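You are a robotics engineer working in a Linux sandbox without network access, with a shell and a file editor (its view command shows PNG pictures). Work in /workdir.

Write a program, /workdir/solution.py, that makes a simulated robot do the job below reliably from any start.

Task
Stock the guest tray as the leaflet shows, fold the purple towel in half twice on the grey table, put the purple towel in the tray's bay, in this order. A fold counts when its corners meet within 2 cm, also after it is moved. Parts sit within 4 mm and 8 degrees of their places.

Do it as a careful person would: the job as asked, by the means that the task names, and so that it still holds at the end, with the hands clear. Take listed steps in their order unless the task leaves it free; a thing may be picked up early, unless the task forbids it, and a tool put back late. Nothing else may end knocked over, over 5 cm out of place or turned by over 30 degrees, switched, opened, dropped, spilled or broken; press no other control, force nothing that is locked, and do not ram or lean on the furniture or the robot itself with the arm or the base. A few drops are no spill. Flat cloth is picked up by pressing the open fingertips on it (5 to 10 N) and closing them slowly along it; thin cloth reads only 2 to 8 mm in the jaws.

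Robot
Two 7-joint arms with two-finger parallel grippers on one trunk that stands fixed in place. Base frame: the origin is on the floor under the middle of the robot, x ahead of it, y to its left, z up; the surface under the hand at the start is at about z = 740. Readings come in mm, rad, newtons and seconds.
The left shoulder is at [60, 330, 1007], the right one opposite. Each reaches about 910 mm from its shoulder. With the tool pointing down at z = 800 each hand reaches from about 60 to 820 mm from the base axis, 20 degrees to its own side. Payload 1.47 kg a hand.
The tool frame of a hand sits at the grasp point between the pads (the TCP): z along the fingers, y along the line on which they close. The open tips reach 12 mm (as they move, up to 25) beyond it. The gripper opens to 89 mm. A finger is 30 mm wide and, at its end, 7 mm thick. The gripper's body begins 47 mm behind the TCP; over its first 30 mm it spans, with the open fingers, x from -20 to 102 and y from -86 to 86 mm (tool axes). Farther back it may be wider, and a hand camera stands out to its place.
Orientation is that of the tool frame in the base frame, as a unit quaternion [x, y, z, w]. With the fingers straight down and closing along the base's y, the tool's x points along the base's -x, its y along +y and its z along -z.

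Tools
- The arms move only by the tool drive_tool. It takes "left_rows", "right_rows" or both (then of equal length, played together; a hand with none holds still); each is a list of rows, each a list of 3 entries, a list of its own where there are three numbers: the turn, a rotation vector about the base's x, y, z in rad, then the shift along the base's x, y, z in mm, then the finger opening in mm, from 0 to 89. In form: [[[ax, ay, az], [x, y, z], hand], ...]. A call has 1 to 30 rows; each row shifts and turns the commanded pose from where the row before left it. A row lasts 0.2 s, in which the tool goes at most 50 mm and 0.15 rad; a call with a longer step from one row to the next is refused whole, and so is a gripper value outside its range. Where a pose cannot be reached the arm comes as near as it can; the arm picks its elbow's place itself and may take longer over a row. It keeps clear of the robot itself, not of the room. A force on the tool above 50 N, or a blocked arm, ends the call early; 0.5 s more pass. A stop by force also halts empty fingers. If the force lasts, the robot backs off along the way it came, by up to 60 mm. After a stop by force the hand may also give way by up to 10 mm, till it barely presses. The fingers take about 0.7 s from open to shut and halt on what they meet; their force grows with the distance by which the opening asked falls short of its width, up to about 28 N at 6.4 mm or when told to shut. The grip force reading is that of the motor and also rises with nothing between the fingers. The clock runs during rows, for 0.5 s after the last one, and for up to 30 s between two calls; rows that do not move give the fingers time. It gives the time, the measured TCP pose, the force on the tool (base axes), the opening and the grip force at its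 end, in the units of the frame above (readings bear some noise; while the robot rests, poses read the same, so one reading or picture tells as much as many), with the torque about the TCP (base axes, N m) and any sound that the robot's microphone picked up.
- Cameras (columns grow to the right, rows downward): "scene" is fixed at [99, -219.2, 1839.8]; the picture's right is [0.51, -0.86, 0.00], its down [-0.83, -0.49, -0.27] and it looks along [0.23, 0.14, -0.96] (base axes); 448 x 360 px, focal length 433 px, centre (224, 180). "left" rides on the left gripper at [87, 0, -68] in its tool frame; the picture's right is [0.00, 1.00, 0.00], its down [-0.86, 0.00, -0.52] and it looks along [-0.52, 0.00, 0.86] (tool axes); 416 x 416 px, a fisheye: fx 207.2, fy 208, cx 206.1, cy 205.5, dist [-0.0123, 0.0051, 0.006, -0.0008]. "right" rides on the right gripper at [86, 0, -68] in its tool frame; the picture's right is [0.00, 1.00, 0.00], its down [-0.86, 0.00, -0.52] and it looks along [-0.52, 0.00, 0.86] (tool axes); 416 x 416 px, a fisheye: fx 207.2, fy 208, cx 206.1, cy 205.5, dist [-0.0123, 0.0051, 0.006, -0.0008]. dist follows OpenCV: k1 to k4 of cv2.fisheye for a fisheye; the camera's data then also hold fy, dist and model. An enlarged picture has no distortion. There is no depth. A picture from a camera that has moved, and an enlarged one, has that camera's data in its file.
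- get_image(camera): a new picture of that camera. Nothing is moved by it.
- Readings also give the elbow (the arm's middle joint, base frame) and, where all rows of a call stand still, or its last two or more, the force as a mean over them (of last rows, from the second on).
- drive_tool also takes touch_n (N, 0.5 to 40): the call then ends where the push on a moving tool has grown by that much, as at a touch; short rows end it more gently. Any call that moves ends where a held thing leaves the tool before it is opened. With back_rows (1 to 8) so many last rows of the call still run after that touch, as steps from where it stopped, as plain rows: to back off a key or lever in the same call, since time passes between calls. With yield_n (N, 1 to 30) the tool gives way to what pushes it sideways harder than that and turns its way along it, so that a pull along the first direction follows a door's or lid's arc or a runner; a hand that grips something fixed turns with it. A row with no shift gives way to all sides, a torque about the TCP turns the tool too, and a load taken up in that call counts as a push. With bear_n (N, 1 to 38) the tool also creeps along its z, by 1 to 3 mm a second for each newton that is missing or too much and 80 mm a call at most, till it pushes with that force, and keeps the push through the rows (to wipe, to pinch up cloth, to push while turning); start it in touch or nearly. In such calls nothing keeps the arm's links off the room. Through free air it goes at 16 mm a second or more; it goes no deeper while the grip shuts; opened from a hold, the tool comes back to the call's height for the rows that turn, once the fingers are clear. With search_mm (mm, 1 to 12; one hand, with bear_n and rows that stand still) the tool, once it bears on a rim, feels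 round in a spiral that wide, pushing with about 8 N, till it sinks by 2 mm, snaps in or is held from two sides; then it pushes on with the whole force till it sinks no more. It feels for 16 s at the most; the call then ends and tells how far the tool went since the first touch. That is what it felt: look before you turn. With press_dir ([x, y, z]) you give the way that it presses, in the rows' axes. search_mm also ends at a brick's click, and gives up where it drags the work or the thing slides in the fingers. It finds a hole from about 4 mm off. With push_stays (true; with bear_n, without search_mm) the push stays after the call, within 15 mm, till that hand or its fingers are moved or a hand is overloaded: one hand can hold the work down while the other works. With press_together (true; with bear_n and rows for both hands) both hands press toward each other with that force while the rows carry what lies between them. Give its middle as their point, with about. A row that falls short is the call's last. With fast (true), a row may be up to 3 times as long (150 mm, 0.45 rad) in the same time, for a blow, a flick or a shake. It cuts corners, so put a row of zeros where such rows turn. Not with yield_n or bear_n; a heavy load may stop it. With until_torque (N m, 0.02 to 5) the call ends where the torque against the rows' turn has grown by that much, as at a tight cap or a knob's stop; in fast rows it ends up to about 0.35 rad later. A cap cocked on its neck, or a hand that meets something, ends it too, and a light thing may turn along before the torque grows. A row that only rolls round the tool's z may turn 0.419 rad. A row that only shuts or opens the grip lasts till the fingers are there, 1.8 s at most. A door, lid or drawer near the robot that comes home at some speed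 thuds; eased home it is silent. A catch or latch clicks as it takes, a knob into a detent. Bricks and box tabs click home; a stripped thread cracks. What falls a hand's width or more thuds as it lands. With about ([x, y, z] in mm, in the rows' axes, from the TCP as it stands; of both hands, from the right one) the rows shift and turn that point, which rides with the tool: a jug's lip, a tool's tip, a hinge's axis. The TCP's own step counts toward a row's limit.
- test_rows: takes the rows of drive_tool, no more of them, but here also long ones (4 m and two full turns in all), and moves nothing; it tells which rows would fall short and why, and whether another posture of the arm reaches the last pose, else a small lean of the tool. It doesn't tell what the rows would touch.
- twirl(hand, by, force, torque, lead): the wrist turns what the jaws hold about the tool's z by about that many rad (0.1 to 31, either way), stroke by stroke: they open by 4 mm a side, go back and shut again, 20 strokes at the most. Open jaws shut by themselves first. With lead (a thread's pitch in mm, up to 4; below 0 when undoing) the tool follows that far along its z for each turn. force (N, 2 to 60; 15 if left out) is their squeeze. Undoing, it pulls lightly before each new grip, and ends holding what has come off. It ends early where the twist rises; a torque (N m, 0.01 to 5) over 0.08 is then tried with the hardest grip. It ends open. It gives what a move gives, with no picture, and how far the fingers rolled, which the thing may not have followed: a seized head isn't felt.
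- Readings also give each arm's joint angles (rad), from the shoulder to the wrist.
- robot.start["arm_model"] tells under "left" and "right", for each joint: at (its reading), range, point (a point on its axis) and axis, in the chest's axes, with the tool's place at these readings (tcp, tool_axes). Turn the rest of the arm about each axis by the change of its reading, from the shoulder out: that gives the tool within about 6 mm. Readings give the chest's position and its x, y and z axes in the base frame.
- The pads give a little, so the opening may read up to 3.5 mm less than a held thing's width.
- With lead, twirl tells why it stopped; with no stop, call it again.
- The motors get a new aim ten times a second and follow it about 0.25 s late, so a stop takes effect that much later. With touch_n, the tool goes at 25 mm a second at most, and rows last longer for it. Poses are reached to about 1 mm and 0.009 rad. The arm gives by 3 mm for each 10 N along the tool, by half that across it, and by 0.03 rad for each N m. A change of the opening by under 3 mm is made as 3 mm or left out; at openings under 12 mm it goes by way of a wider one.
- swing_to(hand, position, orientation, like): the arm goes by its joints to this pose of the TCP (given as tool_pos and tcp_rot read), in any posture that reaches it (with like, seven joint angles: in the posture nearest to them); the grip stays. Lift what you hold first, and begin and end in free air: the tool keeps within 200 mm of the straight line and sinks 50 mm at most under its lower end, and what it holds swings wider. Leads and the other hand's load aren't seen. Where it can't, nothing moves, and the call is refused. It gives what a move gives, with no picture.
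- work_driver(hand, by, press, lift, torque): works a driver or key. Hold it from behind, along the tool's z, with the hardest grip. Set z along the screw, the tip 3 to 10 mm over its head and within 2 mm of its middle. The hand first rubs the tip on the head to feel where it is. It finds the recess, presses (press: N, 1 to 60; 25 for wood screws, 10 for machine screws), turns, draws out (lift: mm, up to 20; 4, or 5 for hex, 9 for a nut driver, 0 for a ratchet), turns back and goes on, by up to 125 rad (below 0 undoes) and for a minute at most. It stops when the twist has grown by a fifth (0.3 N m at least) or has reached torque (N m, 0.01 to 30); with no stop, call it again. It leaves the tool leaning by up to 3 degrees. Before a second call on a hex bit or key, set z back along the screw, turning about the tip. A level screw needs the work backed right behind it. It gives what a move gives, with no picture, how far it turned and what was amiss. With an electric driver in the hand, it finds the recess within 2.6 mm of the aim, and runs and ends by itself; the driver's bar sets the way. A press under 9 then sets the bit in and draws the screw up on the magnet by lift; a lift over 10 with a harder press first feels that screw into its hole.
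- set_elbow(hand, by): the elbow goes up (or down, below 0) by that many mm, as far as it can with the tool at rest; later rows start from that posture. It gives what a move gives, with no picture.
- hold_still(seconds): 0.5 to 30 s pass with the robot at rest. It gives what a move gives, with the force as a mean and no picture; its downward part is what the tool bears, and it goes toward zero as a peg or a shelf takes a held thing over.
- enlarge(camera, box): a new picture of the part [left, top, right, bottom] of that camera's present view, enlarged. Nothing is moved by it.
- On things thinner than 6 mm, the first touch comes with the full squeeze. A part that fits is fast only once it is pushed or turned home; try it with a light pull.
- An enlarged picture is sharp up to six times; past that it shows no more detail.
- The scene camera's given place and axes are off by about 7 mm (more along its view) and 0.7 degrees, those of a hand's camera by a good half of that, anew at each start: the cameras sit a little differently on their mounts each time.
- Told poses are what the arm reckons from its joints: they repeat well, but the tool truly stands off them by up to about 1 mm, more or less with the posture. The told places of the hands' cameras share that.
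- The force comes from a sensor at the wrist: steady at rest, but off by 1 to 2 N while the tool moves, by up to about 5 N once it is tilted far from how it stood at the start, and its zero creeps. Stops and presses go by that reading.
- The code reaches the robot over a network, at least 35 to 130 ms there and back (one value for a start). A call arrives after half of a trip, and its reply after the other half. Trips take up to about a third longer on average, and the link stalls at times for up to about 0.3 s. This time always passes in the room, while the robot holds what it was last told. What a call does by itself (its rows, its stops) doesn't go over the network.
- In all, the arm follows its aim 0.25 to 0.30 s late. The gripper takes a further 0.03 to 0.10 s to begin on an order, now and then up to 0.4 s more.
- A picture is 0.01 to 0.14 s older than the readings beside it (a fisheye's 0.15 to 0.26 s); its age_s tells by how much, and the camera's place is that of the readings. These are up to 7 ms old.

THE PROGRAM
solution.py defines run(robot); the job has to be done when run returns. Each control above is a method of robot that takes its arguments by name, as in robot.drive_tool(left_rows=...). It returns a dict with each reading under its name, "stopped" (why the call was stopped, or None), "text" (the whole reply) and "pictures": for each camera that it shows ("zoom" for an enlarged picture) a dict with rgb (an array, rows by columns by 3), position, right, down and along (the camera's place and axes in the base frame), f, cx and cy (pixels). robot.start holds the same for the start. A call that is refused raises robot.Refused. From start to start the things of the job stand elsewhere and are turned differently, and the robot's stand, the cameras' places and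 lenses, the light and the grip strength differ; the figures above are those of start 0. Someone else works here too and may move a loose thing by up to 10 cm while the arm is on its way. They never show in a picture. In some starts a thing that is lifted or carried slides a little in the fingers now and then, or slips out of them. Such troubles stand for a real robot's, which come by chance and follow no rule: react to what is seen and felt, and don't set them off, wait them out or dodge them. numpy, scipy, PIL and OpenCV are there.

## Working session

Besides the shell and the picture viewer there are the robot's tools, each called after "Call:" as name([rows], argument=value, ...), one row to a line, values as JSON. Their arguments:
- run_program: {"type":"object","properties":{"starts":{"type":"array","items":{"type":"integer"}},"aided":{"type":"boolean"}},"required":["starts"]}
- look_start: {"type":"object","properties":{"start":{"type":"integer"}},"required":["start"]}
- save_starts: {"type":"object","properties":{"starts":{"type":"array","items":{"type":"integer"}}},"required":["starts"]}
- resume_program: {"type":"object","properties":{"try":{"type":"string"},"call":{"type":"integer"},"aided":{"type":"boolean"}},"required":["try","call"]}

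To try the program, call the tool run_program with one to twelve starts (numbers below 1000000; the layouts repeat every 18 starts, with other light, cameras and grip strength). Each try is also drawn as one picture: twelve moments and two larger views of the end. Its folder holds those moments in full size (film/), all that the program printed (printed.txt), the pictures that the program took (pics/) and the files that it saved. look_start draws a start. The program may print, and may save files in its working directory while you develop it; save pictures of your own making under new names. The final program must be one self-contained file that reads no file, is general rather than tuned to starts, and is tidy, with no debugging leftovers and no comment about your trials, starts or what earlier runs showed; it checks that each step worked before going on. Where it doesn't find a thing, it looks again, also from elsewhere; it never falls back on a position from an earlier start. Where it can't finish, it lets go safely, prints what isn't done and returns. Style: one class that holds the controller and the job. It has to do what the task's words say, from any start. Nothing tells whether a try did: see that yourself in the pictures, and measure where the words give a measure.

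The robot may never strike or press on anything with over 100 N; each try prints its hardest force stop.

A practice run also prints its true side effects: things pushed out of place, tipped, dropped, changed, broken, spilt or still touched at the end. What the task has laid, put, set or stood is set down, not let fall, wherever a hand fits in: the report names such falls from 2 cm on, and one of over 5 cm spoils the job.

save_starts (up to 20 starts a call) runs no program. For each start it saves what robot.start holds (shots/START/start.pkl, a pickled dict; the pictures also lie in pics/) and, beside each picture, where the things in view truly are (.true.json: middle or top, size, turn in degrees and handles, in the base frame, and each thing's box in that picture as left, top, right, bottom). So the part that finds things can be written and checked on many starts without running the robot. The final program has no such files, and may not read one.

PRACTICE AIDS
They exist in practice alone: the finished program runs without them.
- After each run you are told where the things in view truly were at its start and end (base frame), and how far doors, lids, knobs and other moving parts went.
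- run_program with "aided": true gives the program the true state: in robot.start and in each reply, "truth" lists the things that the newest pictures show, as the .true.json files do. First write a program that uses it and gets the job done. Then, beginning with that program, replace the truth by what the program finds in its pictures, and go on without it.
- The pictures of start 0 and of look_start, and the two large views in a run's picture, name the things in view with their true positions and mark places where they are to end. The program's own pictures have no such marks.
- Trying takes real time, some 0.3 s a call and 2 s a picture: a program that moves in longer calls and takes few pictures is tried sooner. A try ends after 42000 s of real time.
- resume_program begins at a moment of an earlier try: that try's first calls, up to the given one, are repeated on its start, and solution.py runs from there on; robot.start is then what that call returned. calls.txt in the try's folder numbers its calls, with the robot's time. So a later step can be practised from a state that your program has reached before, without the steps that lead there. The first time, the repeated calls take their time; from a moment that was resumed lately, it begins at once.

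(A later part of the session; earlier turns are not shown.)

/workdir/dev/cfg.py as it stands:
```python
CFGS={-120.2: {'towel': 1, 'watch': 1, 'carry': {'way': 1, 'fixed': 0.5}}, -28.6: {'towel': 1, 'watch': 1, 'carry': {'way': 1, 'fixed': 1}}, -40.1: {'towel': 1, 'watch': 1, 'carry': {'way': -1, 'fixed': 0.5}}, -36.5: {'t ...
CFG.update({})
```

```bash
cd /workdir; cat dev/debug.py; cat mk.py; cat sm.py; cat build.sh
```

```text
# ---- dev only
import pickle, time, traceback, builtins
def log(*a):
    with open('out.txt','a') as f: builtins.print(*a,file=f)
np.set_printoptions(precision=1,suppress=True,linewidth=200)
NAMES={'dish':'white soap dish','rack':'bamboo soap rack','soap':'orange guest soap','mug':'blue tooth mug','green':'green guest bottle','pink':'pink guest bottle','yellow':'yellow guest bottle','tray':'bamboo guest tray','board':'toiletries board','towel':'purple towel','leaflet':'guest tray leaflet'}
def fk(m,q):
    P=np.array(m['point'],float); A=np.array(m['axis'],float)
    for i in range(7):
        r=turn(A[i]*(q[i]-m['at'][i])); P[i+1:]=(P[i+1:]-P[i])@r.T+P[i]; A[i+1:]=A[i+1:]@r.T
    return P,A
class Spy:
    elbow=wrist=0
    def __init__(s,robot): s.r=robot; s.start=robot.start; s.Refused=robot.Refused; s.calls=0; s.truth={}; s.pics=0
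    def __getattr__(s,k):
        def call(**a):
            s.calls+=1; r=getattr(s.r,k)(**a); s.last=r
            if k in('get_image','enlarge'):
                T=r.get('truth') or []; T=T['things'] if isinstance(T,dict) else T
                s.truth={t['name']:t for t in T} if k=='get_image' and a['camera']=='scene' else {**s.truth,**{t['name']:t for t in T}}
            if 'left_joint angles' in r and 'arm_model' in s.start:
                P,A=fk(s.start['arm_model']['left'],r['left_joint angles']); e=max((P[3]+150*A[3])[1],0); w=(P[5]+120*A[5])[1]
                s.elbow=max(s.elbow,e); s.wrist=max(s.wrist,w)
            if r.get('stopped'): log('      stop:',r['stopped'][:70])
            if k=='test_rows' and 'every row' not in r['text']: log('      test:',r['text'][:150])
            if 'sound' in r and r['sound']: log('      sound:',r['sound'])
            return r
        return call
class Debug(GuestTrayJob):
    depth=0
    def look(s,hand,*a,**k):
        v=super().look(hand,*a,**k); r=s.robot
        pickle.dump(dict(n=r.pics,hand=hand,picture=next(iter(r.last['pictures'].values())),tool=v.tool,width=s.width(hand),correction=v.camera.correction.copy(),grey=v.camera.grey,
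                         things={n:t.pose for n,t in s.things.items()},truth=dict(r.truth),clock=s.reading['clock']),open('views.pkl','ab'))
        r.pics+=1; return v
    def note(s,t):
        super().note(t); s.tell(t)
    def tell(s,t):
        T=s.robot.truth.get(NAMES.get(t.name)); e=''
        if T and t.name=='towel': e='size %s '%t.size+('err %s'%(t.corners-T['own_corners'])[:,:2].round().astype(int).tolist() if t.size[0]>260 else 'c0 err %s '%(t.corners[0]-T['own_corners'][0])[:2]+s.stack())
        elif T and t.name=='leaflet': e='err %s'%(t.pose[:2,3]-T['centre'][:2]+[96.5,0])
        elif T: e='err %s tilt %.0f/%s yaw %.1f'%((t.pose[:3,3]-T['centre'])[:3 if t.name in PARTS else 2],np.degrees(np.arccos(min(1,t.pose[2,2]))),T['tilt'],(np.degrees(heading(t.pose[:3,0]))-T['yaw']+90)%180-90 if t.name not in ROUND else 0)
        log('    pic%d %s %s yaw %.0f r%.2f'%(s.robot.pics-1,t.name,t.pose[:3,3],np.degrees(heading(t.pose[:3,0])),t.rating),e)
        pickle.dump(dict(n=s.robot.pics-1,name=t.name,pose=t.pose),open('notes.pkl','ab'))
    def stack(s):
        T=s.robot.truth.get('purple towel')
        if not T: return ''
        c=np.array(T['own_corners']); m=np.array(T['centre']); g=m-c.mean(0); sp=np.linalg.norm((c[:,None]-c[None])[...,:2],axis=2).max()
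        an=heading(g)+np.arctan2(61,86) if sp<100 else heading(c[0]-c[1])-np.pi/2; L=(c-c[0])@turn(UP*an)
        if sp>100: return 'HALF left %s right %s top %d'%((L[3]-L[0]).round(),(L[2]-L[1]).round(),T['top_z']-740)
        out=' '.join('%3d,%3d,%2d'%(*L[i,:2],c[i,2]-740) for i in(0,3,2,1))+' top %d SPREAD %.0f at %s %.0fdeg'%(T['top_z']-740,sp,c[0,:2],np.degrees(an))
        tr=s.things['tray'].pose
        if abs(inward(tr,m)[:2]).max()<140: out+=' BAY mid %s c0 %s turn %.0f'%(inward(tr,m).round(),inward(tr,c[0]).round(),np.degrees(wrap(an-heading(tr[:3,0])-np.pi/2)))
        return out
    def check_hold(s,hands,n):
        log('    hold',[(s.width(h),s.reading[h+'_grip_force'],round(s.pose(h)[2,3])) for h in hands]); super().check_hold(hands,n)
    def peek(s,tag,h='right'):
        if not CFG.get('watch'): return
        s.look(h); T=s.robot.truth['purple towel']; tr=s.things['towel'].pose; t=inward(tr,backed(s.pose(h),-25)[:3,3]); c=inward(tr,T['own_corners'])[[0,3,2,1]]
        log('    PEEK %-7s w%4.1f tips %4d%4d%4d |'%(tag,s.width(h),*t),' |'.join('%4d%4d%4d'%tuple(x.round()) for x in c),'| mid',inward(tr,T['centre']).round(),'top %d'%(T['top_z']-740))
    def pinch(s,grips,*a):
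        super().pinch(grips,*a)
        if a[-1]>1: s.peek('pinched'); log('    force',s.reading['right_grip_force'])
    def final(s):
        s.travel('right',s.station(*np.clip(s.things['tray'].pose[:2,3],(340,-520),(480,0)),0,935),89); s.look('right'); log('FINAL',s.stack())
    def settle(s,h,*a):
        s.look(h); log('FOLDED',s.stack()); super().settle(h,*a)
    def quick(s):
        T=s.robot.start['truth']; T={t['name']:t for t in (T['things'] if isinstance(T,dict) else T)}
        s.swing("right", pointing_down((400, -380, 1000), 0)); s.swing("left", pointing_down((400, 290, 1000), -np.pi / 2)); s.note(find_walls([s.look("left")]))
        views=s.survey(); T.update(s.robot.truth)
        for h in HANDS: calibrate_on_fingers(views[h])
        for n in('tray','board'): s.things[n]=make_thing(n,frame([*T[NAMES[n]]['centre'][:2],TABLE],turn(UP*np.radians(T[NAMES[n]]['yaw']))))
        s.things['leaflet']=make_thing('leaflet',frame(np.r_[T[NAMES['leaflet']]['centre'][:2],TABLE]-[96.5,0,0])); s.brink=T['grey table']['top'][0]-415
        fit([s.things['tray']],views['right'],[],(3,2,1.5,1),LEVEL_DOUBT,camera=s.cameras['right'])
        s.note(find_towel(views['left']+views['right'],6)); s.fold_towel(); s.carry_towel(); s.final()
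    def stock_tray(s):
        if not CFG.get('towel'): super().stock_tray()
    def lower(s,goal,entry,direct):
        if direct and CFG.get('offset') and s.load.name in('dish',*ROUND) and s.load.name not in CFG: CFG[s.load.name]=1; goal=shifted(goal,goal[:3,1]*CFG['offset'])
        return super().lower(goal,entry,direct)
    def feel(s,h):
        p=s.pose(h); super().feel(h); log('    FEEL',(s.pose(h)-p)[:3,3],s.reading['stopped'],s.reading['text'][:300].replace('\n',' '))
    def measure_tray(s,h,*a):
        if s.load and s.load.name=='bundle': s.peek('hang')
        super().measure_tray(h,*a)
    def inspect(s):
        if CFG.get('towel'): s.seated=set(PARTS); return s.look_around('right',s.things['tray'].pose[:3,3])
        v=super().inspect()
        for n in('soap',*ROUND):
            t=refit_expected(n,s.seat(n),v,s.others(n),[np.eye(4)]); log('    inspect',n,'r%.2f'%t.rating,misfit(n,t.pose,s.seat(n))*[1,1,57.3])
        return v
    def prepare(s):
        super().prepare()
        for n in('tray','board'): s.tell(s.things[n])
        for h in HANDS: log('   cam',h,s.cameras[h].correction[:3,3],1e3*Rotation.from_matrix(s.cameras[h].correction[:3,:3]).as_rotvec())
    def plan(s,*a):
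        p=super().plan(*a)
        if p: log('   plan',p.name,p.hand,'direct' if p.direct else p.goal[:3,3],'cost %.1f w%.0f/%.0f'%(p.cost,p.width,p.slack),'lean/swivel',np.array([[np.linalg.norm(posture(p.hand,q)[0]),posture(p.hand,q)[1]] for q in(p.take,p.put)]).ravel())
        return p
    def set_grip(s,h,o):
        super().set_grip(h,o); log('    grip %.0f -> %.1f %.0fN'%(o,s.width(h),s.reading[h+'_grip_force']),s.pose(h)[:3,3],'F',s.reading[h+'_ft_force'])
    def measure_load(s,*a):
        old=s.load.hold; super().measure_load(*a)
        log('    hold change',(s.load.hold-old)[:3,3],np.degrees(turn_between(old,s.load.hold)))
    def drive(s,paths,*a,**k):
        r=super().drive(paths,*a,**k)
        if 'touch_n' in k or k.get('step')==10:
            for h,p in paths.items(): log('    ','touch' if 'touch_n' in k else 'servo',r,(s.pose(h)-p[-1])[:3,3],1e3*turn_between(p[-1],s.pose(h)),'F',s.reading[h+'_ft_force'])
        return r
    def check(s,h,n):
        super().check(h,n); log('    misfit',misfit(n,s.things[n].pose,s.seat(n))*[1,1,57.3],n in s.seated)
def traced(name):
    f=getattr(Debug,name)
    def g(s,*a,**k):
        log('%s%s %s [t%.0f c%d cpu%.0f]'%(' '*s.depth,name,' '.join(str(x) for x in a if isinstance(x,(str,bool,int))),s.reading['clock'],s.robot.calls,time.process_time())); s.depth+=1
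        try: return f(s,*a,**k)
        except Exception as e:
            if not hasattr(e,'told'): e.told=1; log('  !! TROUBLE',repr(e)[:200])
            raise
        finally: s.depth-=1
    setattr(Debug,name,g)
for name in 'prepare stock pick put search let_go swing feel fold_towel stow_towel arrange_towel inspect fold_near fold_left carry_towel pinch release look_at_towel'.split():
    if hasattr(Debug,name): traced(name)
CFG={}
_tm=towel_misfit
def towel_misfit(*a):
    r=_tm(*a); log('    stretch %.0f'%r); return r
def run(robot):
    if 'state' not in CFG: CFG.update(CFGS.get(round(float(robot.start['pictures']['scene']['position'][0]+robot.start['pictures']['scene']['position'][1]),1),{}))
    CARRY.update(CFG.get('carry',{})); FOLD.update(CFG.get('fold',{})); log('CFG',{k:v for k,v in CFG.items() if k!='state'})
    job=Debug(Spy(robot))
    try:
        if 'state' in CFG:
            import base64; S=pickle.loads(base64.b64decode(CFG['state'])); job.things={n:make_thing(n,p) for n,p in S['things'].items()}; job.brink=S['brink']
            for h in HANDS: job.cameras[h].correction,job.cameras[h].grey=S[h]
            job.seats={n:inverse(S['things']['tray'])@S['things'][n] for n in PARTS if n in S['things']}; job.seated=set(PARTS)
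            for name in CFG['steps']: getattr(job,name)()
        elif CFG.get('towel'): job.quick()
        else: job.work()
    except Exception: log(traceback.format_exc()); builtins.print('CRASH')
    log('END t%.0f calls %d pics %d cpu %.0f'%(job.reading['clock'],job.robot.calls,job.robot.pics,time.process_time()),'left bulges %.0f %.0f'%(job.robot.elbow,job.robot.wrist))
import pickle,subprocess
def mk(cfgs={},default={},extra=[]):
    D={}
    for n,c in cfgs.items():
        p=pickle.load(open('/workdir/shots/%d/start.pkl'%n,'rb'))['pictures']['scene']['position']; k=round(float(p[0]+p[1]),1); assert k not in D; D[k]=c
    open('/workdir/dev/cfg.py','w').write('CFGS=%r\nCFG.update(%r)\n'%(D,default))
    subprocess.run(['/workdir/build.sh','dev/debug.py',*extra,'dev/cfg.py']); print(list(cfgs))

def res(run,before,steps,**cfg):
    """dev build that goes on from the last call before a traced step of an earlier try"""
    import re,base64
    L=open('/workdir/runs/%s/out.txt'%run).read().split('\n'); i=[k for k,l in enumerate(L) if l.strip().startswith(before)][0]
    call=int(re.search(r' c(\d+) ',L[i]).group(1)); n=[int(re.search(r'pic(\d+)',l).group(1)) for l in L[:i] if re.search(r'pic\d',l)][-1]
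    f=open('/workdir/runs/%s/views.pkl'%run,'rb'); D=[pickle.load(f) for _ in range(n+2)]
    S=dict(things=D[-1]['things'],brink=230 if D[-1]['things']['leaflet'][0,3]<640 else 280,**{d['hand']:(d['correction'],d['grey']) for d in D})
    cfg=dict(cfg,steps=steps,towel=1,state=base64.b64encode(pickle.dumps(S,2)).decode())
    open('/workdir/dev/cfg.py','w').write('CFGS={}\nCFG.update(%r)\n'%cfg)
    subprocess.run(['/workdir/build.sh','dev/debug.py','dev/cfg.py'],stdout=subprocess.DEVNULL); print('call',call)

def xp(run,call,code,**cfg):
    """dev build that runs some code from a call of an earlier try on"""
    import base64,textwrap
    n=sum(1 for l in open('/workdir/runs/%s/calls.txt'%run) if l.split()[0].isdigit() and int(l.split()[0])<=call and l.split()[-1] in('get_image','enlarge'))
    f=open('/workdir/runs/%s/views.pkl'%run,'rb'); D=[pickle.load(f) for _ in range(n)]
    S=dict(things=D[-1]['things'],brink=230 if D[-1]['things']['leaflet'][0,3]<640 else 280,**{d['hand']:(d['correction'],d['grey']) for d in D})
    cfg=dict(cfg,steps=['xp'],towel=1,watch=1,state=base64.b64encode(pickle.dumps(S,2)).decode())
    open('/workdir/dev/cfg.py','w').write('CFGS={}\nCFG.update(%r)\ndef xp(s):\n    s.openings={h:(0.0 if s.width(h)<22 else s.width(h)) for h in HANDS}; T=s.things["towel"]; ahead,left=T.pose[:3,0],T.pose[:3,1]; h="right"\n%s\nDebug.xp=xp\n'%(cfg,textwrap.indent(textwrap.dedent(code),'    ')))
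    subprocess.run(['/workdir/build.sh','dev/debug.py','dev/cfg.py'],stdout=subprocess.DEVNULL)
import sys,re,glob,numpy as np
def st(l):
    m=re.search(r'(  0,  0,.*) top (\d+) SPREAD (\d+)',l)
    if not m: return '?'
    n=np.array(re.findall(r'-?\d+',m.group(1)),int).reshape(4,3); return ' '.join('%d,%d'%tuple(x[:2]) for x in n[1:])+' t%s S%s'%m.group(2,3)
for d in sorted(glob.glob('/workdir/runs/%s_start*'%sys.argv[1]),key=lambda d:open(d+'/out.txt').readline()):
    L=open(d+'/out.txt').read().split('\n'); c=eval(L[0][4:]); out='%3s %s'%(d.split('start')[1],' '.join(str(list(c[k].values())).replace(' ','') for k in('carry','fold') if k in c))
    h=[l for l in L if 'HALF' in l and ' pic' in l]
    if h: n=re.findall(r'-?\d+',h[0].split('HALF')[1]); out+=' | %s,%s %s,%s'%(n[0],n[1],n[3],n[4])
    P=[(re.search(r' w *([\d.]+) tips',l).group(1),L[i+1].split()[-1]) for i,l in enumerate(L) if 'PEEK pinched' in l]
    out+=' | '+' '.join('w%.0f/%.0fN'%tuple(map(float,p)) for p in P)
    for k,t in(('FOLDED','F'),('    pic','D'),('FINAL','B')):
        l=[l for l in L if l.startswith(k) and 'SPREAD' in l and(t!='D' or 'BAY' not in l)]
        if l: out+=' | %s %s'%(t,st(l[0]))
    l=[l for l in L if 'PEEK hang' in l]
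    if l: n=np.array(re.findall(r'-?\d+',l[0].split('tips')[1].split('mid')[0]),float).reshape(5,3); out+=' hang %s'%','.join('%.0f'%x for x in np.linalg.norm(n[1:]-n[0],axis=1))
    b=[l for l in L if 'BAY' in l]
    if b: n=re.findall(r'-?\d+',b[-1].split('BAY')[1]); out+=' at %s,%s %sdeg'%(n[0],n[1],n[-1])
    out+=''.join(' !!'+l.strip()[22:80] for l in L if 'TROUBLE' in l)+' search'*any('search' in l for l in L)
    print(out)
#!/bin/bash
# build.sh [extra files]: joins the sources (and dev extras) into solution.py
cd /workdir; cat src/[a-f]_*.py "$@" > solution.py; python3 -m py_compile solution.py && wc -l solution.py
```

```bash
cd /workdir; cat src/f_job.py | sed -n 1,340p
```

```text
# --------------------------------------------------------------------------------------------- job

class GuestTrayJob:
    """Controls the robot and does the job. A step that goes wrong raises RuntimeError."""

    def __init__(self, robot):
        self.robot = robot
        self.reading = dict(robot.start)
        self.openings = dict.fromkeys(HANDS, 89.0)
        self.cameras = {hand: SimpleNamespace(correction=np.eye(4), grey=None, lens=None) for hand in HANDS}
        self.things = {}
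        self.seats = {}
        self.seated = set()
        self.brink = None
        self.load = None
        self.troubles = (RuntimeError, robot.Refused)

    def work(self):
        steps = [("look over the table", self.prepare), ("stock the tray", self.stock_tray),
                 ("fold the towel", self.fold_towel), ("put the towel in the bay", self.stow_towel)]
        try:
            while steps:
                steps[0][1]()
                steps.pop(0)
        except self.troubles as trouble:
            print(f"Not done: {', '.join(name for name, _ in steps)} ({trouble}).")
        for hand in HANDS:
            try:
                self.let_go(hand)
                self.park(hand)
            except self.troubles as trouble:
                print(f"The {hand} hand is not parked ({trouble}).")

    # ------------------------------------------------------------------------------------- moving

    def pose(self, hand):
        return frame(self.reading[hand + "_tool_pos"], Rotation.from_quat(self.reading[hand + "_tcp_rot"]).as_matrix())

    def width(self, hand):
        return self.reading[hand + "_gripper_width"]

    def is_at(self, hand, pose, slack=4):
        now = self.pose(hand)
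        return np.linalg.norm((now - pose)[:3, 3]) < slack and np.linalg.norm(turn_between(now, pose)) < slack / 80

    def is_tucked(self):
        """Whether the left elbow leans inward, away from the wall beside it."""
        arm = turn(UP * bearing("left", self.pose("left")[:3, 3]))
        return (self.reading["left_elbow"] - SHOULDERS["left"]) @ arm[:, 1] < -45

    def rows(self, paths, opening=None, step=45, swing=0.14):
        """Rows that lead the tools together through their lists of poses."""
        rows, last = {hand: [] for hand in paths}, {hand: self.pose(hand) for hand in paths}
        for index, poses in enumerate(zip(*paths.values())):
            moves = [(turn_between(last[hand], pose), (pose - last[hand])[:3, 3]) for hand, pose in zip(paths, poses)]
            count = 1 + int((np.linalg.norm(moves, axis=2) / [swing, step]).max())
            for hand, pose, move in zip(paths, poses, moves):
                grip = self.openings[hand] if opening is None else opening[index] if np.ndim(opening) else opening
                rows[hand] += [[*(np.array(move) / count).tolist(), float(grip)]] * count
                last[hand] = pose
        return rows

    def drive(self, paths, opening=None, step=45, awaited="as much as was asked", **options):
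        """Play paths; tells whether an awaited stop, such as a touch, ended them."""
        rows = self.rows(paths, opening, step)
        for first in range(0, len(next(iter(rows.values()))), 30):
            chunks = {hand: each[first:first + 30] for hand, each in rows.items()}
            self.reading = self.robot.drive_tool(**{hand + "_rows": each for hand, each in chunks.items()}, **options)
            self.openings.update({hand: each[-1][2] for hand, each in chunks.items()})
            if self.reading["stopped"]:
                if awaited in self.reading["stopped"]:
                    return True
                raise RuntimeError(self.reading["stopped"])
        return False

    def set_grip(self, hand, opening):
        self.drive({hand: [self.pose(hand)] * 2}, opening)

    def swing(self, hand, pose):
        """Go to a pose in free air by the joints, into the arm's handiest posture."""
        side, tuck = (1, 0.8) if hand == "left" else (-1, 0.4)
        like = np.array([-side * bearing(hand, pose[:3, 3]) - tuck, -0.4, tuck, 2.3, 0.15, 1.2,
                         side * posture(hand, pose)[1]])
        self.reading = self.robot.swing_to(hand=hand, position=pose[:3, 3].tolist(), like=like.tolist(),
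                                           orientation=Rotation.from_matrix(pose[:3, :3]).as_quat().tolist())
        if self.reading["stopped"]:
            raise RuntimeError(self.reading["stopped"])

    def travel(self, hand, end, opening=None):
        """Go to a pose, passing over everything unless it is close by."""
        load = self.load if self.load and self.load.hand == hand else None
        if hand == "left" and not self.is_tucked():
            self.drive({hand: [shifted(raised(self.pose(hand), load), UP * 30)]}, opening)
            self.swing(hand, self.pose(hand))
        path = [end] if self.is_at(hand, end, 25) else route(hand, self.pose(hand), end, load)
        self.drive({hand: path[:-1] + [shifted(end, UP * 6), end, end]}, opening)
        if not self.is_at(hand, end):
            self.drive({hand: [raised(self.pose(hand), load)]})
            self.swing(hand, shifted(raised(end, load), UP * 50))
            self.drive({hand: [end, end]})
        if not self.is_at(hand, end):
            raise RuntimeError(f"the {hand} arm falls short")

    def station(self, x, y, angle, z):
        """A pose above the table, with room left between the arm and the wall."""
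        limit = self.things["walls"].pose[1, 3] - 130 if "walls" in self.things else 300
        return pointing_down((x, min(y, limit), z), np.radians(angle))

    def park(self, hand):
        pose = self.station(*PARKING[hand], 1040)
        if not self.is_at(hand, pose, 30):
            self.travel(hand, pose, 89)

    def use(self, hand):
        """Get the other hand out of this one's way."""
        self.park(HANDS[hand == "left"])

    def let_go(self, hand):
        """Set down what a hand still holds, open it and lift it clear."""
        if self.openings[hand] < self.width(hand) - 2:
            pose = self.pose(hand)
            self.drive({hand: [shifted(pose, UP * min(0, TABLE + 27 - pose[2, 3]))]}, step=3, touch_n=3)
            self.set_grip(hand, min(89, self.width(hand) + 12))
        if self.load and self.load.hand == hand:
            name, below, self.load = self.load.name, self.pose(hand) @ self.load.hold, None
            if name in PARTS:
                self.things[name].pose = levelled(name, below, self.others(name))
        self.drive({hand: [raised(self.pose(hand))]}, step=25)

    def can_do(self, plan, poses):
        """Whether the arm reaches some poses in turn and keeps off the leaflet, the walls and the other hand."""
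        path, last = [], self.pose(plan.hand)
        for pose in poses:
            path, last = path + route(plan.hand, last, pose, plan), pose
        points = np.concatenate([np.r_[outward(pose, gripper_points(50)), forearm_points(pose)] for pose in path])
        rows = self.rows({plan.hand: path}, step=999, swing=9)[plan.hand]
        other = self.pose(HANDS[plan.hand == "left"])
        return (gaps(points, [self.things["leaflet"], self.things["walls"]]).min() > 0
                and np.linalg.norm((points - other[:3, 3])[:, :2], axis=1).min() > 70
                and "every row is in reach" in self.robot.test_rows(**{plan.hand + "_rows": rows})["text"])

    # ------------------------------------------------------------------------------------ looking

    def look(self, hand, thing=None, margin=15):
        """A wide view from a hand, or one enlarged round a thing."""
        camera, tool = self.cameras[hand], self.pose(hand)
        if thing is None:
            reply = self.robot.get_image(camera=hand)
        else:
            pixels = project(SimpleNamespace(**{**vars(camera.lens), "tool": tool}),
                             outward(thing.pose, box_corners(thing.shape.half + [margin, margin, 0])))
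            half = np.clip(np.ptp(pixels, axis=0).max() / 2, 36, 150)
            middle = np.clip((pixels.min(0) + pixels.max(0)) / 2, half, len(camera.lens.room) - half)
            reply = self.robot.enlarge(camera=hand, box=[int(edge) for edge in (*(middle - half), *(middle + half))])
        view = make_view(next(iter(reply["pictures"].values())), camera, tool, self.width(hand))
        camera.lens = camera.lens or view
        if self.load and self.load.name == "bundle":
            view.room *= cv2.dilate(colour_map(view, "towel"), np.ones((9, 9))) < 0.5
        return view

    def others(self, name):
        return [thing for thing in self.things.values() if thing.name != name]

    def note(self, thing):
        """Take note of where a thing is; what sits in the tray goes with it, or is struck off if it has left."""
        if thing.name == "tray" and self.seated:
            move = thing.pose @ inverse(self.things["tray"].pose)
            for name in self.seated:
                self.things[name].pose = move @ self.things[name].pose
        if thing.name in self.seated and (misfit(thing.name, thing.pose, self.seat(thing.name)) > PLAY[thing.name]).any():
            self.seated.remove(thing.name)
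        self.things[thing.name] = thing

    def survey(self):
        """Wide views of the whole table, by hand."""
        views = {hand: [] for hand in HANDS}
        for hand in HANDS:
            self.travel(hand, self.station(*SURVEY[hand][0], 935), 89)
        for stations in zip(*SURVEY.values()):
            ends = [self.station(*station, 935) for station in stations]
            self.drive({hand: glide(hand, self.pose(hand), end, 3) + [end] for hand, end in zip(HANDS, ends)}, 89)
            for hand in HANDS:
                views[hand].append(self.look(hand))
        return views

    def look_around(self, hand, place, close=()):
        """Wide views of a place from three sides, and enlarged ones of some things."""
        offset = place[:2] - SHOULDERS[hand][:2]
        x, y = SHOULDERS[hand][:2] + unit(offset) * np.clip(np.linalg.norm(offset), 300, 600)
        views = []
        for swivel in np.array([80, 0, -80]) * (1 if posture(hand, self.pose(hand))[1] > 0 else -1):
            pose = self.station(min(x, 500), y, np.degrees(heading(offset)) + swivel, 950)
            self.travel(hand, raised(pose, self.load), None if self.load else 89)
            views += [self.look(hand, thing) for thing in (None, *close)]
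        return views

    def search(self, name, hand):
        """Find a thing again: round where it was, and if that leaves doubt all over the table."""
        pose, others = self.things[name].pose, self.others(name)
        hints = [pose, self.seat(name)] if name in self.seats else [pose]
        self.use(hand)
        thing = find(name, self.look_around(hand, pose[:3, 3]), (pose[:2, 3], 170), others, hints)
        if thing.rating < PLAIN and not self.load:
            thing = best_of([thing, find(name, sum(self.survey().values(), []), TABLE_ZONE, others, hints)])
        if thing.rating < SURE:
            raise RuntimeError(f"the {name} is not to be seen")
        self.note(thing)

    def prepare(self):
        """Bring the arms into a handy posture, true the cameras and find everything."""
        self.swing("right", pointing_down((400, -380, 1000), 0))
        self.swing("left", pointing_down((400, 290, 1000), -np.pi / 2))
        self.note(find_walls([self.look("left")]))
        views = self.survey()
        for hand in HANDS:
            calibrate_on_fingers(views[hand])
        everywhere = views["left"] + views["right"]
        self.note(find_walls(views["left"]))
        for name in ("tray", *ROUND, "soap", "dish", "rack", "board"):
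            hand, zone = ("right", TRAY_ZONE) if name == "tray" else ("left", PARTS_ZONE)
            thing = find(name, views[hand], zone, self.others(name))
            if thing.rating < SURE:
                thing = best_of([thing, find(name, everywhere, TABLE_ZONE, self.others(name))])
            self.note(thing)
            if thing.rating < SURE:
                self.search(name, hand)
            if name == "tray":
                self.note(find_leaflet(everywhere, self.things["tray"]))
        for hand, names in (("right", ["tray"]), ("left", [*ROUND, "soap", "rack"])):
            fit([self.things[name] for name in names], views[hand], list(self.things.values()), (2, 1.5, 1),
                LEVEL_DOUBT if hand == "right" else FREE_DOUBT, camera=self.cameras[hand])
        self.brink = find_brink(everywhere)
        self.seats = find_seats(self.things["tray"], views["right"])
        self.note(find_towel(everywhere, 6) or make_thing("towel", frame([*TABLE_ZONE[0], TABLE])))
        for name in PARTS:
            thing = refit_resting(name, self.things[name].pose, views["left"], self.others(name))
            if thing.rating > SURE:
                self.note(thing)

    # ----------------------------------------------------------------------------------- stocking

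    def stock_tray(self):
        for _ in range(3):
            for name in PARTS:
                self.stock(name)
            self.inspect()
            if self.seated == set(PARTS):
                return
        raise RuntimeError(f"out of place: {', '.join(set(PARTS) - self.seated)}")

    def stock(self, name):
        """Bring a part into its seat, by way of a free spot where the right hand can't do it at once."""
        last, hand = "it does not sit right", "right"
        for _ in range(10):
            if name in self.seated:
                return
            moving = name
            try:
                plan = self.plan(name, True) or self.plan_room(name)
                hand, moving = plan.hand, plan.name
                if self.pick(plan):
                    if not (plan.direct and self.put(True)):
                        self.put(False)
                    self.check(hand, moving)
            except self.troubles as trouble:
                last = trouble
                self.let_go(hand)
                self.search(moving, hand)
        if name not in self.seated:
            raise RuntimeError(f"the {name} is not in its place: {last}")

    def inspect(self):
        """Look at the stocked tray from three sides, strike off what has left its seat and give the views."""
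        self.use("right")
        views = self.look_around("right", self.things["tray"].pose[:3, 3], [self.things["soap"]])
        tray = refit("tray", self.things["tray"].pose, views, self.others("tray"))
        if tray.rating > SURE:
            self.note(tray)
        for name in ("soap", *ROUND):
            thing = refit_expected(name, self.seat(name), views, self.others(name), [np.eye(4)])
            if thing.rating < SURE or (misfit(name, thing.pose, self.seat(name)) > 1.4 * PLAY[name]).any():
                self.search(name, "right")
        return views

    def seat(self, name):
        return self.things["tray"].pose @ self.seats[name]

    def plan(self, name, to_seat, shunned=()):
        """The best way to take a part and to set it down in its seat or at a free spot, or None."""
        others, shunned = self.others(name), [*shunned, (self.things[name].pose, 50)]
        takes = [take for hand in HANDS for take in takings(hand, self.things[name], others)[:10]]
        plans = [plan for take in takes if to_seat and take.hand == "right"
                 for plan in placings(take, self.seat(name), others, True)[:2]]
        for spot in free_spots(name, others, shunned) or [None]:
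            if spot is not None:
                plans += [plan for take in takes for plan in placings(take, spot, others, False)[:1]]
            for plan in sorted(plans, key=lambda plan: plan.cost)[:20]:
                self.use(plan.hand)
                if self.can_do(plan, [plan.take, plan.put]):
                    plan.shunned = shunned
                    return plan
            plans = []
        return None

    def plan_room(self, name):
        """A plan to move away a loose part that keeps the hands from another."""
        thing = self.things[name]
        apart = {other: np.linalg.norm((self.things[other].pose - thing.pose)[:2, 3])
                 for other in set(PARTS) - self.seated - {name}}
        for other in sorted(apart, key=apart.get):
            plan = apart[other] < 140 and self.plan(other, False, [(thing.pose, 150)])
            if plan:
                return plan
        raise RuntimeError("no way to take it")

    def pick(self, plan):
        """Take a part after a close look; tells whether it still lay as the plan supposed."""
        hand, name = plan.hand, plan.name
        self.travel(hand, shifted(backed(plan.take, 20), UP * 40), plan.width + plan.slack)
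        before = self.things[name]
        thing = refit_resting(name, before.pose, [self.look(hand, before)], self.others(name))
        if thing.rating < SURE:
            raise RuntimeError(f"the {name} is gone")
        self.note(thing)
        take = nearest_turn(name, thing.pose, before.pose) @ inverse(plan.hold)
        if (misfit(name, thing.pose, before.pose) > (6, 6, 0.14)).any():
            return False
        self.drive({hand: [shifted(backed(take, 20), UP * 20)]})
        if self.drive({hand: [backed(take, 20), take]}, step=4, touch_n=5) and not self.is_at(hand, take):
            raise RuntimeError(f"the fingers met something at the {name}")
        self.set_grip(hand, plan.width - 10)
        if abs(self.width(hand) - plan.width + 1) > 4:
            raise RuntimeError(f"the {name} is not between the fingers")
        self.load, self.seated = plan, self.seated - {name}
        self.drive({hand: [shifted(self.pose(hand), UP * 25)]}, step=12)
        return True

    def measure_load(self, with_tray):
```

```bash
cd /workdir; cat src/f_job.py | sed -n 341,640p
```

```text
        """See how the held part sits in the fingers and, from the same place, where the tray is."""
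        load, tool = self.load, self.pose(self.load.hand)
        guess = make_thing(load.name, tool @ load.hold)
        views = [self.look(load.hand, guess, 25)]
        slides = [tool @ frame(UP * down, turn([0, pitch, 0])) @ inverse(tool)
                  for down, pitch in ((0, 0), (7, 0), (3, 0.2), (3, -0.2))]
        thing = refit_expected(load.name, guess.pose, views, self.others(load.name), slides,
                               doubt=(5, 0.6, 5, 0.02, 0.2, 0.02), axes=tool[:3, :3])
        if thing.rating < SURE:
            raise RuntimeError(f"the {load.name} does not show in the hand")
        self.note(thing)
        load.hold = inverse(tool) @ thing.pose
        if with_tray:
            self.measure_tray(load.hand, "deck", views)

    def measure_tray(self, hand, outline, views):
        """See from here where the tray is; if that is in doubt, look from elsewhere too."""
        here, views = self.pose(hand), views + [self.look(hand)]
        seen = refit(outline, self.things["tray"].pose, views, self.others("tray"))
        if seen.rating < 0.5:
            self.search("tray", hand)
            self.travel(hand, here)
            seen = refit(outline, self.things["tray"].pose, views, self.others("tray"))
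        if seen.rating > SURE:
            self.note(SimpleNamespace(**{**vars(self.things["tray"]), "pose": seen.pose, "rating": seen.rating}))

    def put(self, direct):
        """Lower the held part into its seat, or else at a free spot; tells whether it went down."""
        load, name, hand = self.load, self.load.name, self.load.hand
        entry = 18 if direct and name in ("rack", *ROUND) else 6
        for _ in range(6):
            load.take, others = self.pose(hand), self.others(name)
            places = [self.seat(name)] if direct else free_spots(name, others, load.shunned)
            plan = next((plan for place in places for plan in placings(load, place, others, direct)[:6]
                         if self.can_do(plan, [plan.put])), None)
            if not plan:
                break
            self.travel(hand, shifted(plan.put, UP * (entry + 14)))
            self.measure_load(direct)
            goal = nearest_turn(name, self.seat(name) if direct else plan.goal, self.things[name].pose)
            sideways, _, angle = misfit(name, self.things[name].pose, goal)
            if sideways < 5 and angle < 0.12 and self.lower(goal, entry, direct):
                return True
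        if not direct:
            raise RuntimeError(f"no room to set the {name} down")
        return False

    def lower(self, goal, entry, direct):
        """Line the held part up over a goal, lower it until it touches and let go if it is down."""
        load, hand = self.load, self.load.hand
        put = goal @ inverse(load.hold)
        tips = outward(put, gripper_points(round(load.width)))[:, 2].min()
        drop = max(0, TABLE + TIP_FLOOR.get(load.name, 0) * direct - tips)
        above = shifted(put, UP * (entry + 5))
        for _ in range(2):
            if not self.is_at(hand, above, 0.8):
                self.drive({hand: [above, above]}, step=10)
        below = shifted(put, UP * (drop or -2 - 4 * (not direct)))
        limit = put[2, 3] + drop + (3 if direct and load.name == "dish" else 7)
        self.drive({hand: [below]}, step=1.5, touch_n=3.5)
        if direct and load.name in ("dish", *ROUND):
            if self.pose(hand)[2, 3] > limit:
                self.drive({hand: [shifted(below, -UP * 2)]}, step=1, touch_n=9)
            if self.pose(hand)[2, 3] > limit:
                self.feel(hand)
        if self.pose(hand)[2, 3] > limit:
            self.drive({hand: [above]}, step=10)
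            return False
        self.set_grip(hand, load.width + load.slack / 2)
        self.load, self.things[load.name].pose = None, goal
        self.seated |= {load.name} if direct else set()
        self.drive({hand: [backed(self.pose(hand), 20), shifted(backed(self.pose(hand), 20), UP * 40)]}, step=15)
        return True

    def feel(self, hand):
        """Feel round for the hole on whose rim the held part bears."""
        self.reading = self.robot.drive_tool(**{hand + "_rows": self.rows({hand: [self.pose(hand)] * 2})[hand]},
                                             bear_n=8, search_mm=3, press_dir=[0, 0, -1])

    def check(self, hand, name):
        """Look at a part that was set down, and at the tray if it is to sit there."""
        self.set_grip(hand, 89)
        views = [self.look(hand, self.things[name], 25)]
        if name in self.seated:
            self.measure_tray(hand, "deck", views)
        pose = self.things[name].pose
        tilts = [pose @ frame(UP * 4, turn(lean)) @ inverse(pose)
                 for lean in ([0, 0, 0], [0.2, 0, 0], [-0.2, 0, 0], [0, 0.15, 0], [0, -0.15, 0])]
        thing = refit_expected(name, pose, views, self.others(name), tilts)
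        if thing.rating < SURE:
            raise RuntimeError(f"the {name} is not where it was set down")
        self.note(thing)

    # -------------------------------------------------------------------------------------- towel

    def look_at_towel(self):
        """Find the towel from both sides, and tell how many times it is folded."""
        for _ in range(3):
            pose = self.things["towel"].pose
            x, y = np.clip(pose[:2, 3], (340, -250), (500, 200))
            for hand, side in sorted(zip(HANDS, (1, -1)), key=lambda pair: pair[1] * (self.pose(pair[0])[1, 3] - y)):
                self.travel(hand, self.station(x, y + 105 * side, 90 * side, 935), 89)
            views = [self.look(hand) for hand in HANDS]
            towel = find_towel(views, 5) or find_towel(sum(self.survey().values(), []), 5)
            if not towel:
                raise RuntimeError("the towel is not to be seen")
            shares = towel.size / (2 * SHAPES["towel"].half[:2])
            folds = int((shares < 0.75).sum())
            towel = find_towel(views, 5 + 4 * folds) or towel
            for near, view in enumerate(views):
                side = find_towel([view], 5 + 4 * folds)
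                if side and np.linalg.norm(side.corners[near] - towel.corners[near]) < 18:
                    towel.corners[near] = side.corners[near]
            self.note(towel)
            if np.linalg.norm((towel.pose - pose)[:2, 3]) < 40:
                break
        return folds

    def fold_towel(self):
        last = "it does not lie right"
        for attempt in range(8):
            try:
                folds = self.look_at_towel()
                if folds == 2:
                    return
                if folds == 1:
                    self.fold_left()
                elif attempt > 2 or not self.arrange_towel():
                    self.fold_near()
            except self.troubles as trouble:
                last = trouble
                for hand in HANDS:
                    self.let_go(hand)
        raise RuntimeError(f"the towel is not folded: {last}")

    def arrange_towel(self):
        """Slide the flat towel to where there is room to fold it; tells whether that was needed."""
        towel, others = self.things["towel"], self.others("towel")
        spot = towel_spot(towel, others, self.brink)
        if spot is None:
            return False
        way = inward(towel.pose, spot[:3, 3])[:2]
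        lead = way / max(15, np.abs(way).max()) * (towel.size / 2 - 60)
        point, move = outward(towel.pose, [*lead, 9 + fingertip(50)]), spot @ inverse(towel.pose)
        options = [(hand, pointing_down(point, yaw)) for hand in HANDS for yaw in np.arange(4) * np.pi / 2]
        hand, start = min(options, key=lambda option: sum(
            strain(option[0], pose) + crowding(pose, 50, others) for pose in (option[1], move @ option[1])))
        self.use(hand)
        self.travel(hand, start, 50)
        self.drive({hand: [start] * 4 + [move @ start] * 2}, step=8, bear_n=4)
        self.drive({hand: [shifted(self.pose(hand), UP * 40)]}, step=20)
        towel.pose = spot
        return True

    def fingertip_place(self, hand, direction):
        """Where the fingertip is that is foremost along a direction."""
        pose, width = self.pose(hand), self.width(hand)
        return outward(pose, [0, np.sign(pose[:3, 1] @ direction) * width / 2, fingertip(width)])

    def pinch(self, grips, direction, opening, lean, layers):
        """Press on the towel with one finger, and sweep a ridge up against it with the other, along a direction.

        grips gives for each hand the first finger's place and its camera's side.
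        """
        height, least = max(THICKNESS[layers], 6 + opening * np.sin(lean)), max(SQUEEZE[layers], 8)
        openings = [opening] * 7 + [*np.arange(least + 3.4, opening - 3, 3.4)[::-1], least, least]
        paths = {hand: [pinching(at_height(place, height), direction, side, lean, each) for each in openings]
                 for hand, (place, side) in grips.items()}
        for hand, path in paths.items():
            self.travel(hand, shifted(path[0], UP * 50), opening)
        self.drive({hand: path[:2] for hand, path in paths.items()}, step=20)
        views = [self.look(hand) for hand in grips]
        if towel_misfit(self.things["towel"], views, THICKNESS[layers] + 5) > 40 + 60 * len(views):
            raise RuntimeError("the towel has moved")
        self.drive(paths, openings[:-2] + [SQUEEZE[layers]] * 2, bear_n=7)
        for hand in grips:
            while self.openings[hand] and self.reading[hand + "_grip_force"] < 1.2 * layers:
                self.set_grip(hand, self.openings[hand] - 3.5 if self.openings[hand] > 16 else 0)
        self.check_hold(grips, layers)

    def check_hold(self, hands, layers):
        if min(self.width(hand) for hand in hands) < 2.2 * layers:
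            raise RuntimeError("the towel is not between the fingers")

    def release(self, sides, direction, lean, opening, floor):
        """Open the jaws back from their foremost fingers, above a floor, and comb the held edge over with those."""
        paths = {}
        openings = np.arange(opening, max(self.width(hand) for hand in sides) + 3, -5.5)[::-1]
        for hand, side in sides.items():
            tip = self.fingertip_place(hand, direction)
            paths[hand] = [pinching([*tip[:2], max(tip[2], TABLE + floor + (each + 7) * np.sin(lean))],
                                    direction, side, lean, each) for each in openings]
        if self.drive(paths, openings, awaited="left the tool"):
            self.drive({hand: path[-1:] * 3 for hand, path in paths.items()}, opening, step=15)
        self.drive({hand: [shifted(path[-1], UP * up - direction * 28) for up in (2, 90)]
                    for hand, path in paths.items()}, step=20)

    def turn_over(self, ends, direction, leans, rise):
        """Lead the pinched edge in an arc to where each hand's end and camera's side are given."""
        paths = {}
        for hand, (end, side) in ends.items():
            start = backed(self.pose(hand), -fingertip(0))[:3, 3]
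            paths[hand] = [pinching(start + (end - start) * (1 - np.cos(angle)) / 2 + UP * rise * np.sin(angle),
                                    direction, side, np.interp(angle, (0, np.pi), leans))
                           for angle in np.linspace(0, np.pi, 11)[1:]]
        self.drive(paths, step=30)

    def fold_near(self):
        """Lay the far edge on the near one, with both hands."""
        towel = self.things["towel"]
        near_left, near_right, far_right, far_left = towel.corners
        ahead, left = towel.pose[:3, 0], towel.pose[:3, 1]
        self.pinch({"left": (far_left - 25 * left - 35 * ahead, -1),
                    "right": (far_right + 25 * left - 35 * ahead, 1)}, -ahead, 45, 0, 1)
        self.turn_over({"left": (at_height(near_left - 15 * left + 43 * ahead, 17), -1),
                        "right": (at_height(near_right + 35 * left + 43 * ahead, 17), 1)}, -ahead, (0, -0.1), 95)
        self.check_hold(HANDS, 1)
        self.release({"left": 1, "right": -1}, ahead, 0.1, 47, 7)
        towel.pose = shifted(towel.pose, -ahead * towel.size[0] / 4)

    def fold_left(self):
        """Lay the right edge on the left one, then draw the towel by its spine, which settles the crease."""
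        towel, hand = self.things["towel"], "right"
        near_left, near_right = towel.corners[:2]
        left = unit(near_left - near_right)
        ahead, middle = np.cross(left, UP), (near_left + near_right) / 2
        self.use(hand)
        self.pinch({hand: (near_right + 75 * ahead + FOLD["reach"] * left, -1)}, left, FOLD["reach"] + 10, 0.1, 2)
        end = near_left + (75 + FOLD["ahead"]) * ahead - (FOLD["reach"] - FOLD["more"]) * left
        self.turn_over({hand: (at_height(end, 30), -1)}, left, (0.1, -0.3), 70)
        self.check_hold([hand], 2)
        self.release({hand: 1}, -left, 0.3, 68, 14)
        self.settle(hand, middle + 86 * ahead + 20 * left, left)
        towel.pose = shifted(towel.pose, left * (62 - FOLD["drag"]))

    def settle(self, hand, place, left):
        start = pinching(at_height(place, 17), left, -1, 0)
        end = shifted(start, -left * FOLD["drag"])
        self.drive({hand: [shifted(start, UP * 50)] * 2}, 0)
        self.drive({hand: [start, start, end, end, shifted(end, UP * 50)]}, step=8)

    def stow_towel(self):
        last = "it does not lie in the bay"
        for _ in range(3):
            try:
                self.carry_towel()
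            except self.troubles as trouble:
                last = trouble
                self.let_go("right")
            towel = find_towel(self.inspect(), 22)
            off = np.abs(inward(self.things["tray"].pose, towel.pose[:3, 3]) - BAY)[:2] if towel else np.inf
            if np.all(off < (45, 55)):
                self.note(towel)
                return self.stock_tray() if self.seated != set(PARTS) else None
            if np.all(off < 110):
                break
            self.fold_towel()
        raise RuntimeError(f"the towel is not stowed: {last}")

    def carry_towel(self):
        """Gather the folded towel across its middle, stand it in the bay and spread it out again."""
        towel, hand = self.things["towel"], "right"
        ahead = towel.pose[:3, 0] * CARRY["way"]
        place = outward(towel.pose, CARRY["at"]) + 44 * ahead
        side = min((-1, 1), key=lambda side: strain(hand, pinching(place, ahead, side, 0)))
        self.use(hand)
        self.pinch({hand: (place, side)}, ahead, 88, 0, 4)
        self.load = SimpleNamespace(name="bundle", hand=hand, hold=frame(UP * 45))
        self.drive({hand: [raised(self.pose(hand), self.load)]}, step=20)
        way = min((-1, 1), key=lambda way: self.spreading_strain(hand, way, side))
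        self.travel(hand, raised(self.spreading(way, side, self.width(hand)), self.load))
        self.check_hold([hand], 4)
        self.measure_tray(hand, "tray", [])
        self.drive({hand: [self.spreading(way, side, self.width(hand))]}, step=12)
        openings = [self.openings[hand]] * 3 + [*np.arange(88, self.width(hand) + 3, -3.4)[::-1]]
        self.load = None
        if self.drive({hand: [self.spreading(way, side, each) for each in openings]}, openings, bear_n=CARRY["bear"],
                      awaited="left the tool"):
            self.drive({hand: [self.spreading(way, side, 88)] * 4}, 88)
        self.drive({hand: [shifted(self.pose(hand), UP * 90)]}, step=25)

    def spreading_strain(self, hand, way, side):
        pose = self.spreading(way, side, 88)
        return strain(hand, pose) + crowding(pose, 88, [self.things[name] for name in (*ROUND, "leaflet")])

    def spreading(self, way, side, opening):
        tray = self.things["tray"].pose
        direction = tray[:3, 1] * way
        tip = outward(tray, BAY) + UP * 22 + direction * (44 - CARRY["fixed"] * (88 - opening))
        return pinching(tip, direction, side, 0, opening)


def run(robot):
    GuestTrayJob(robot).work()
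```

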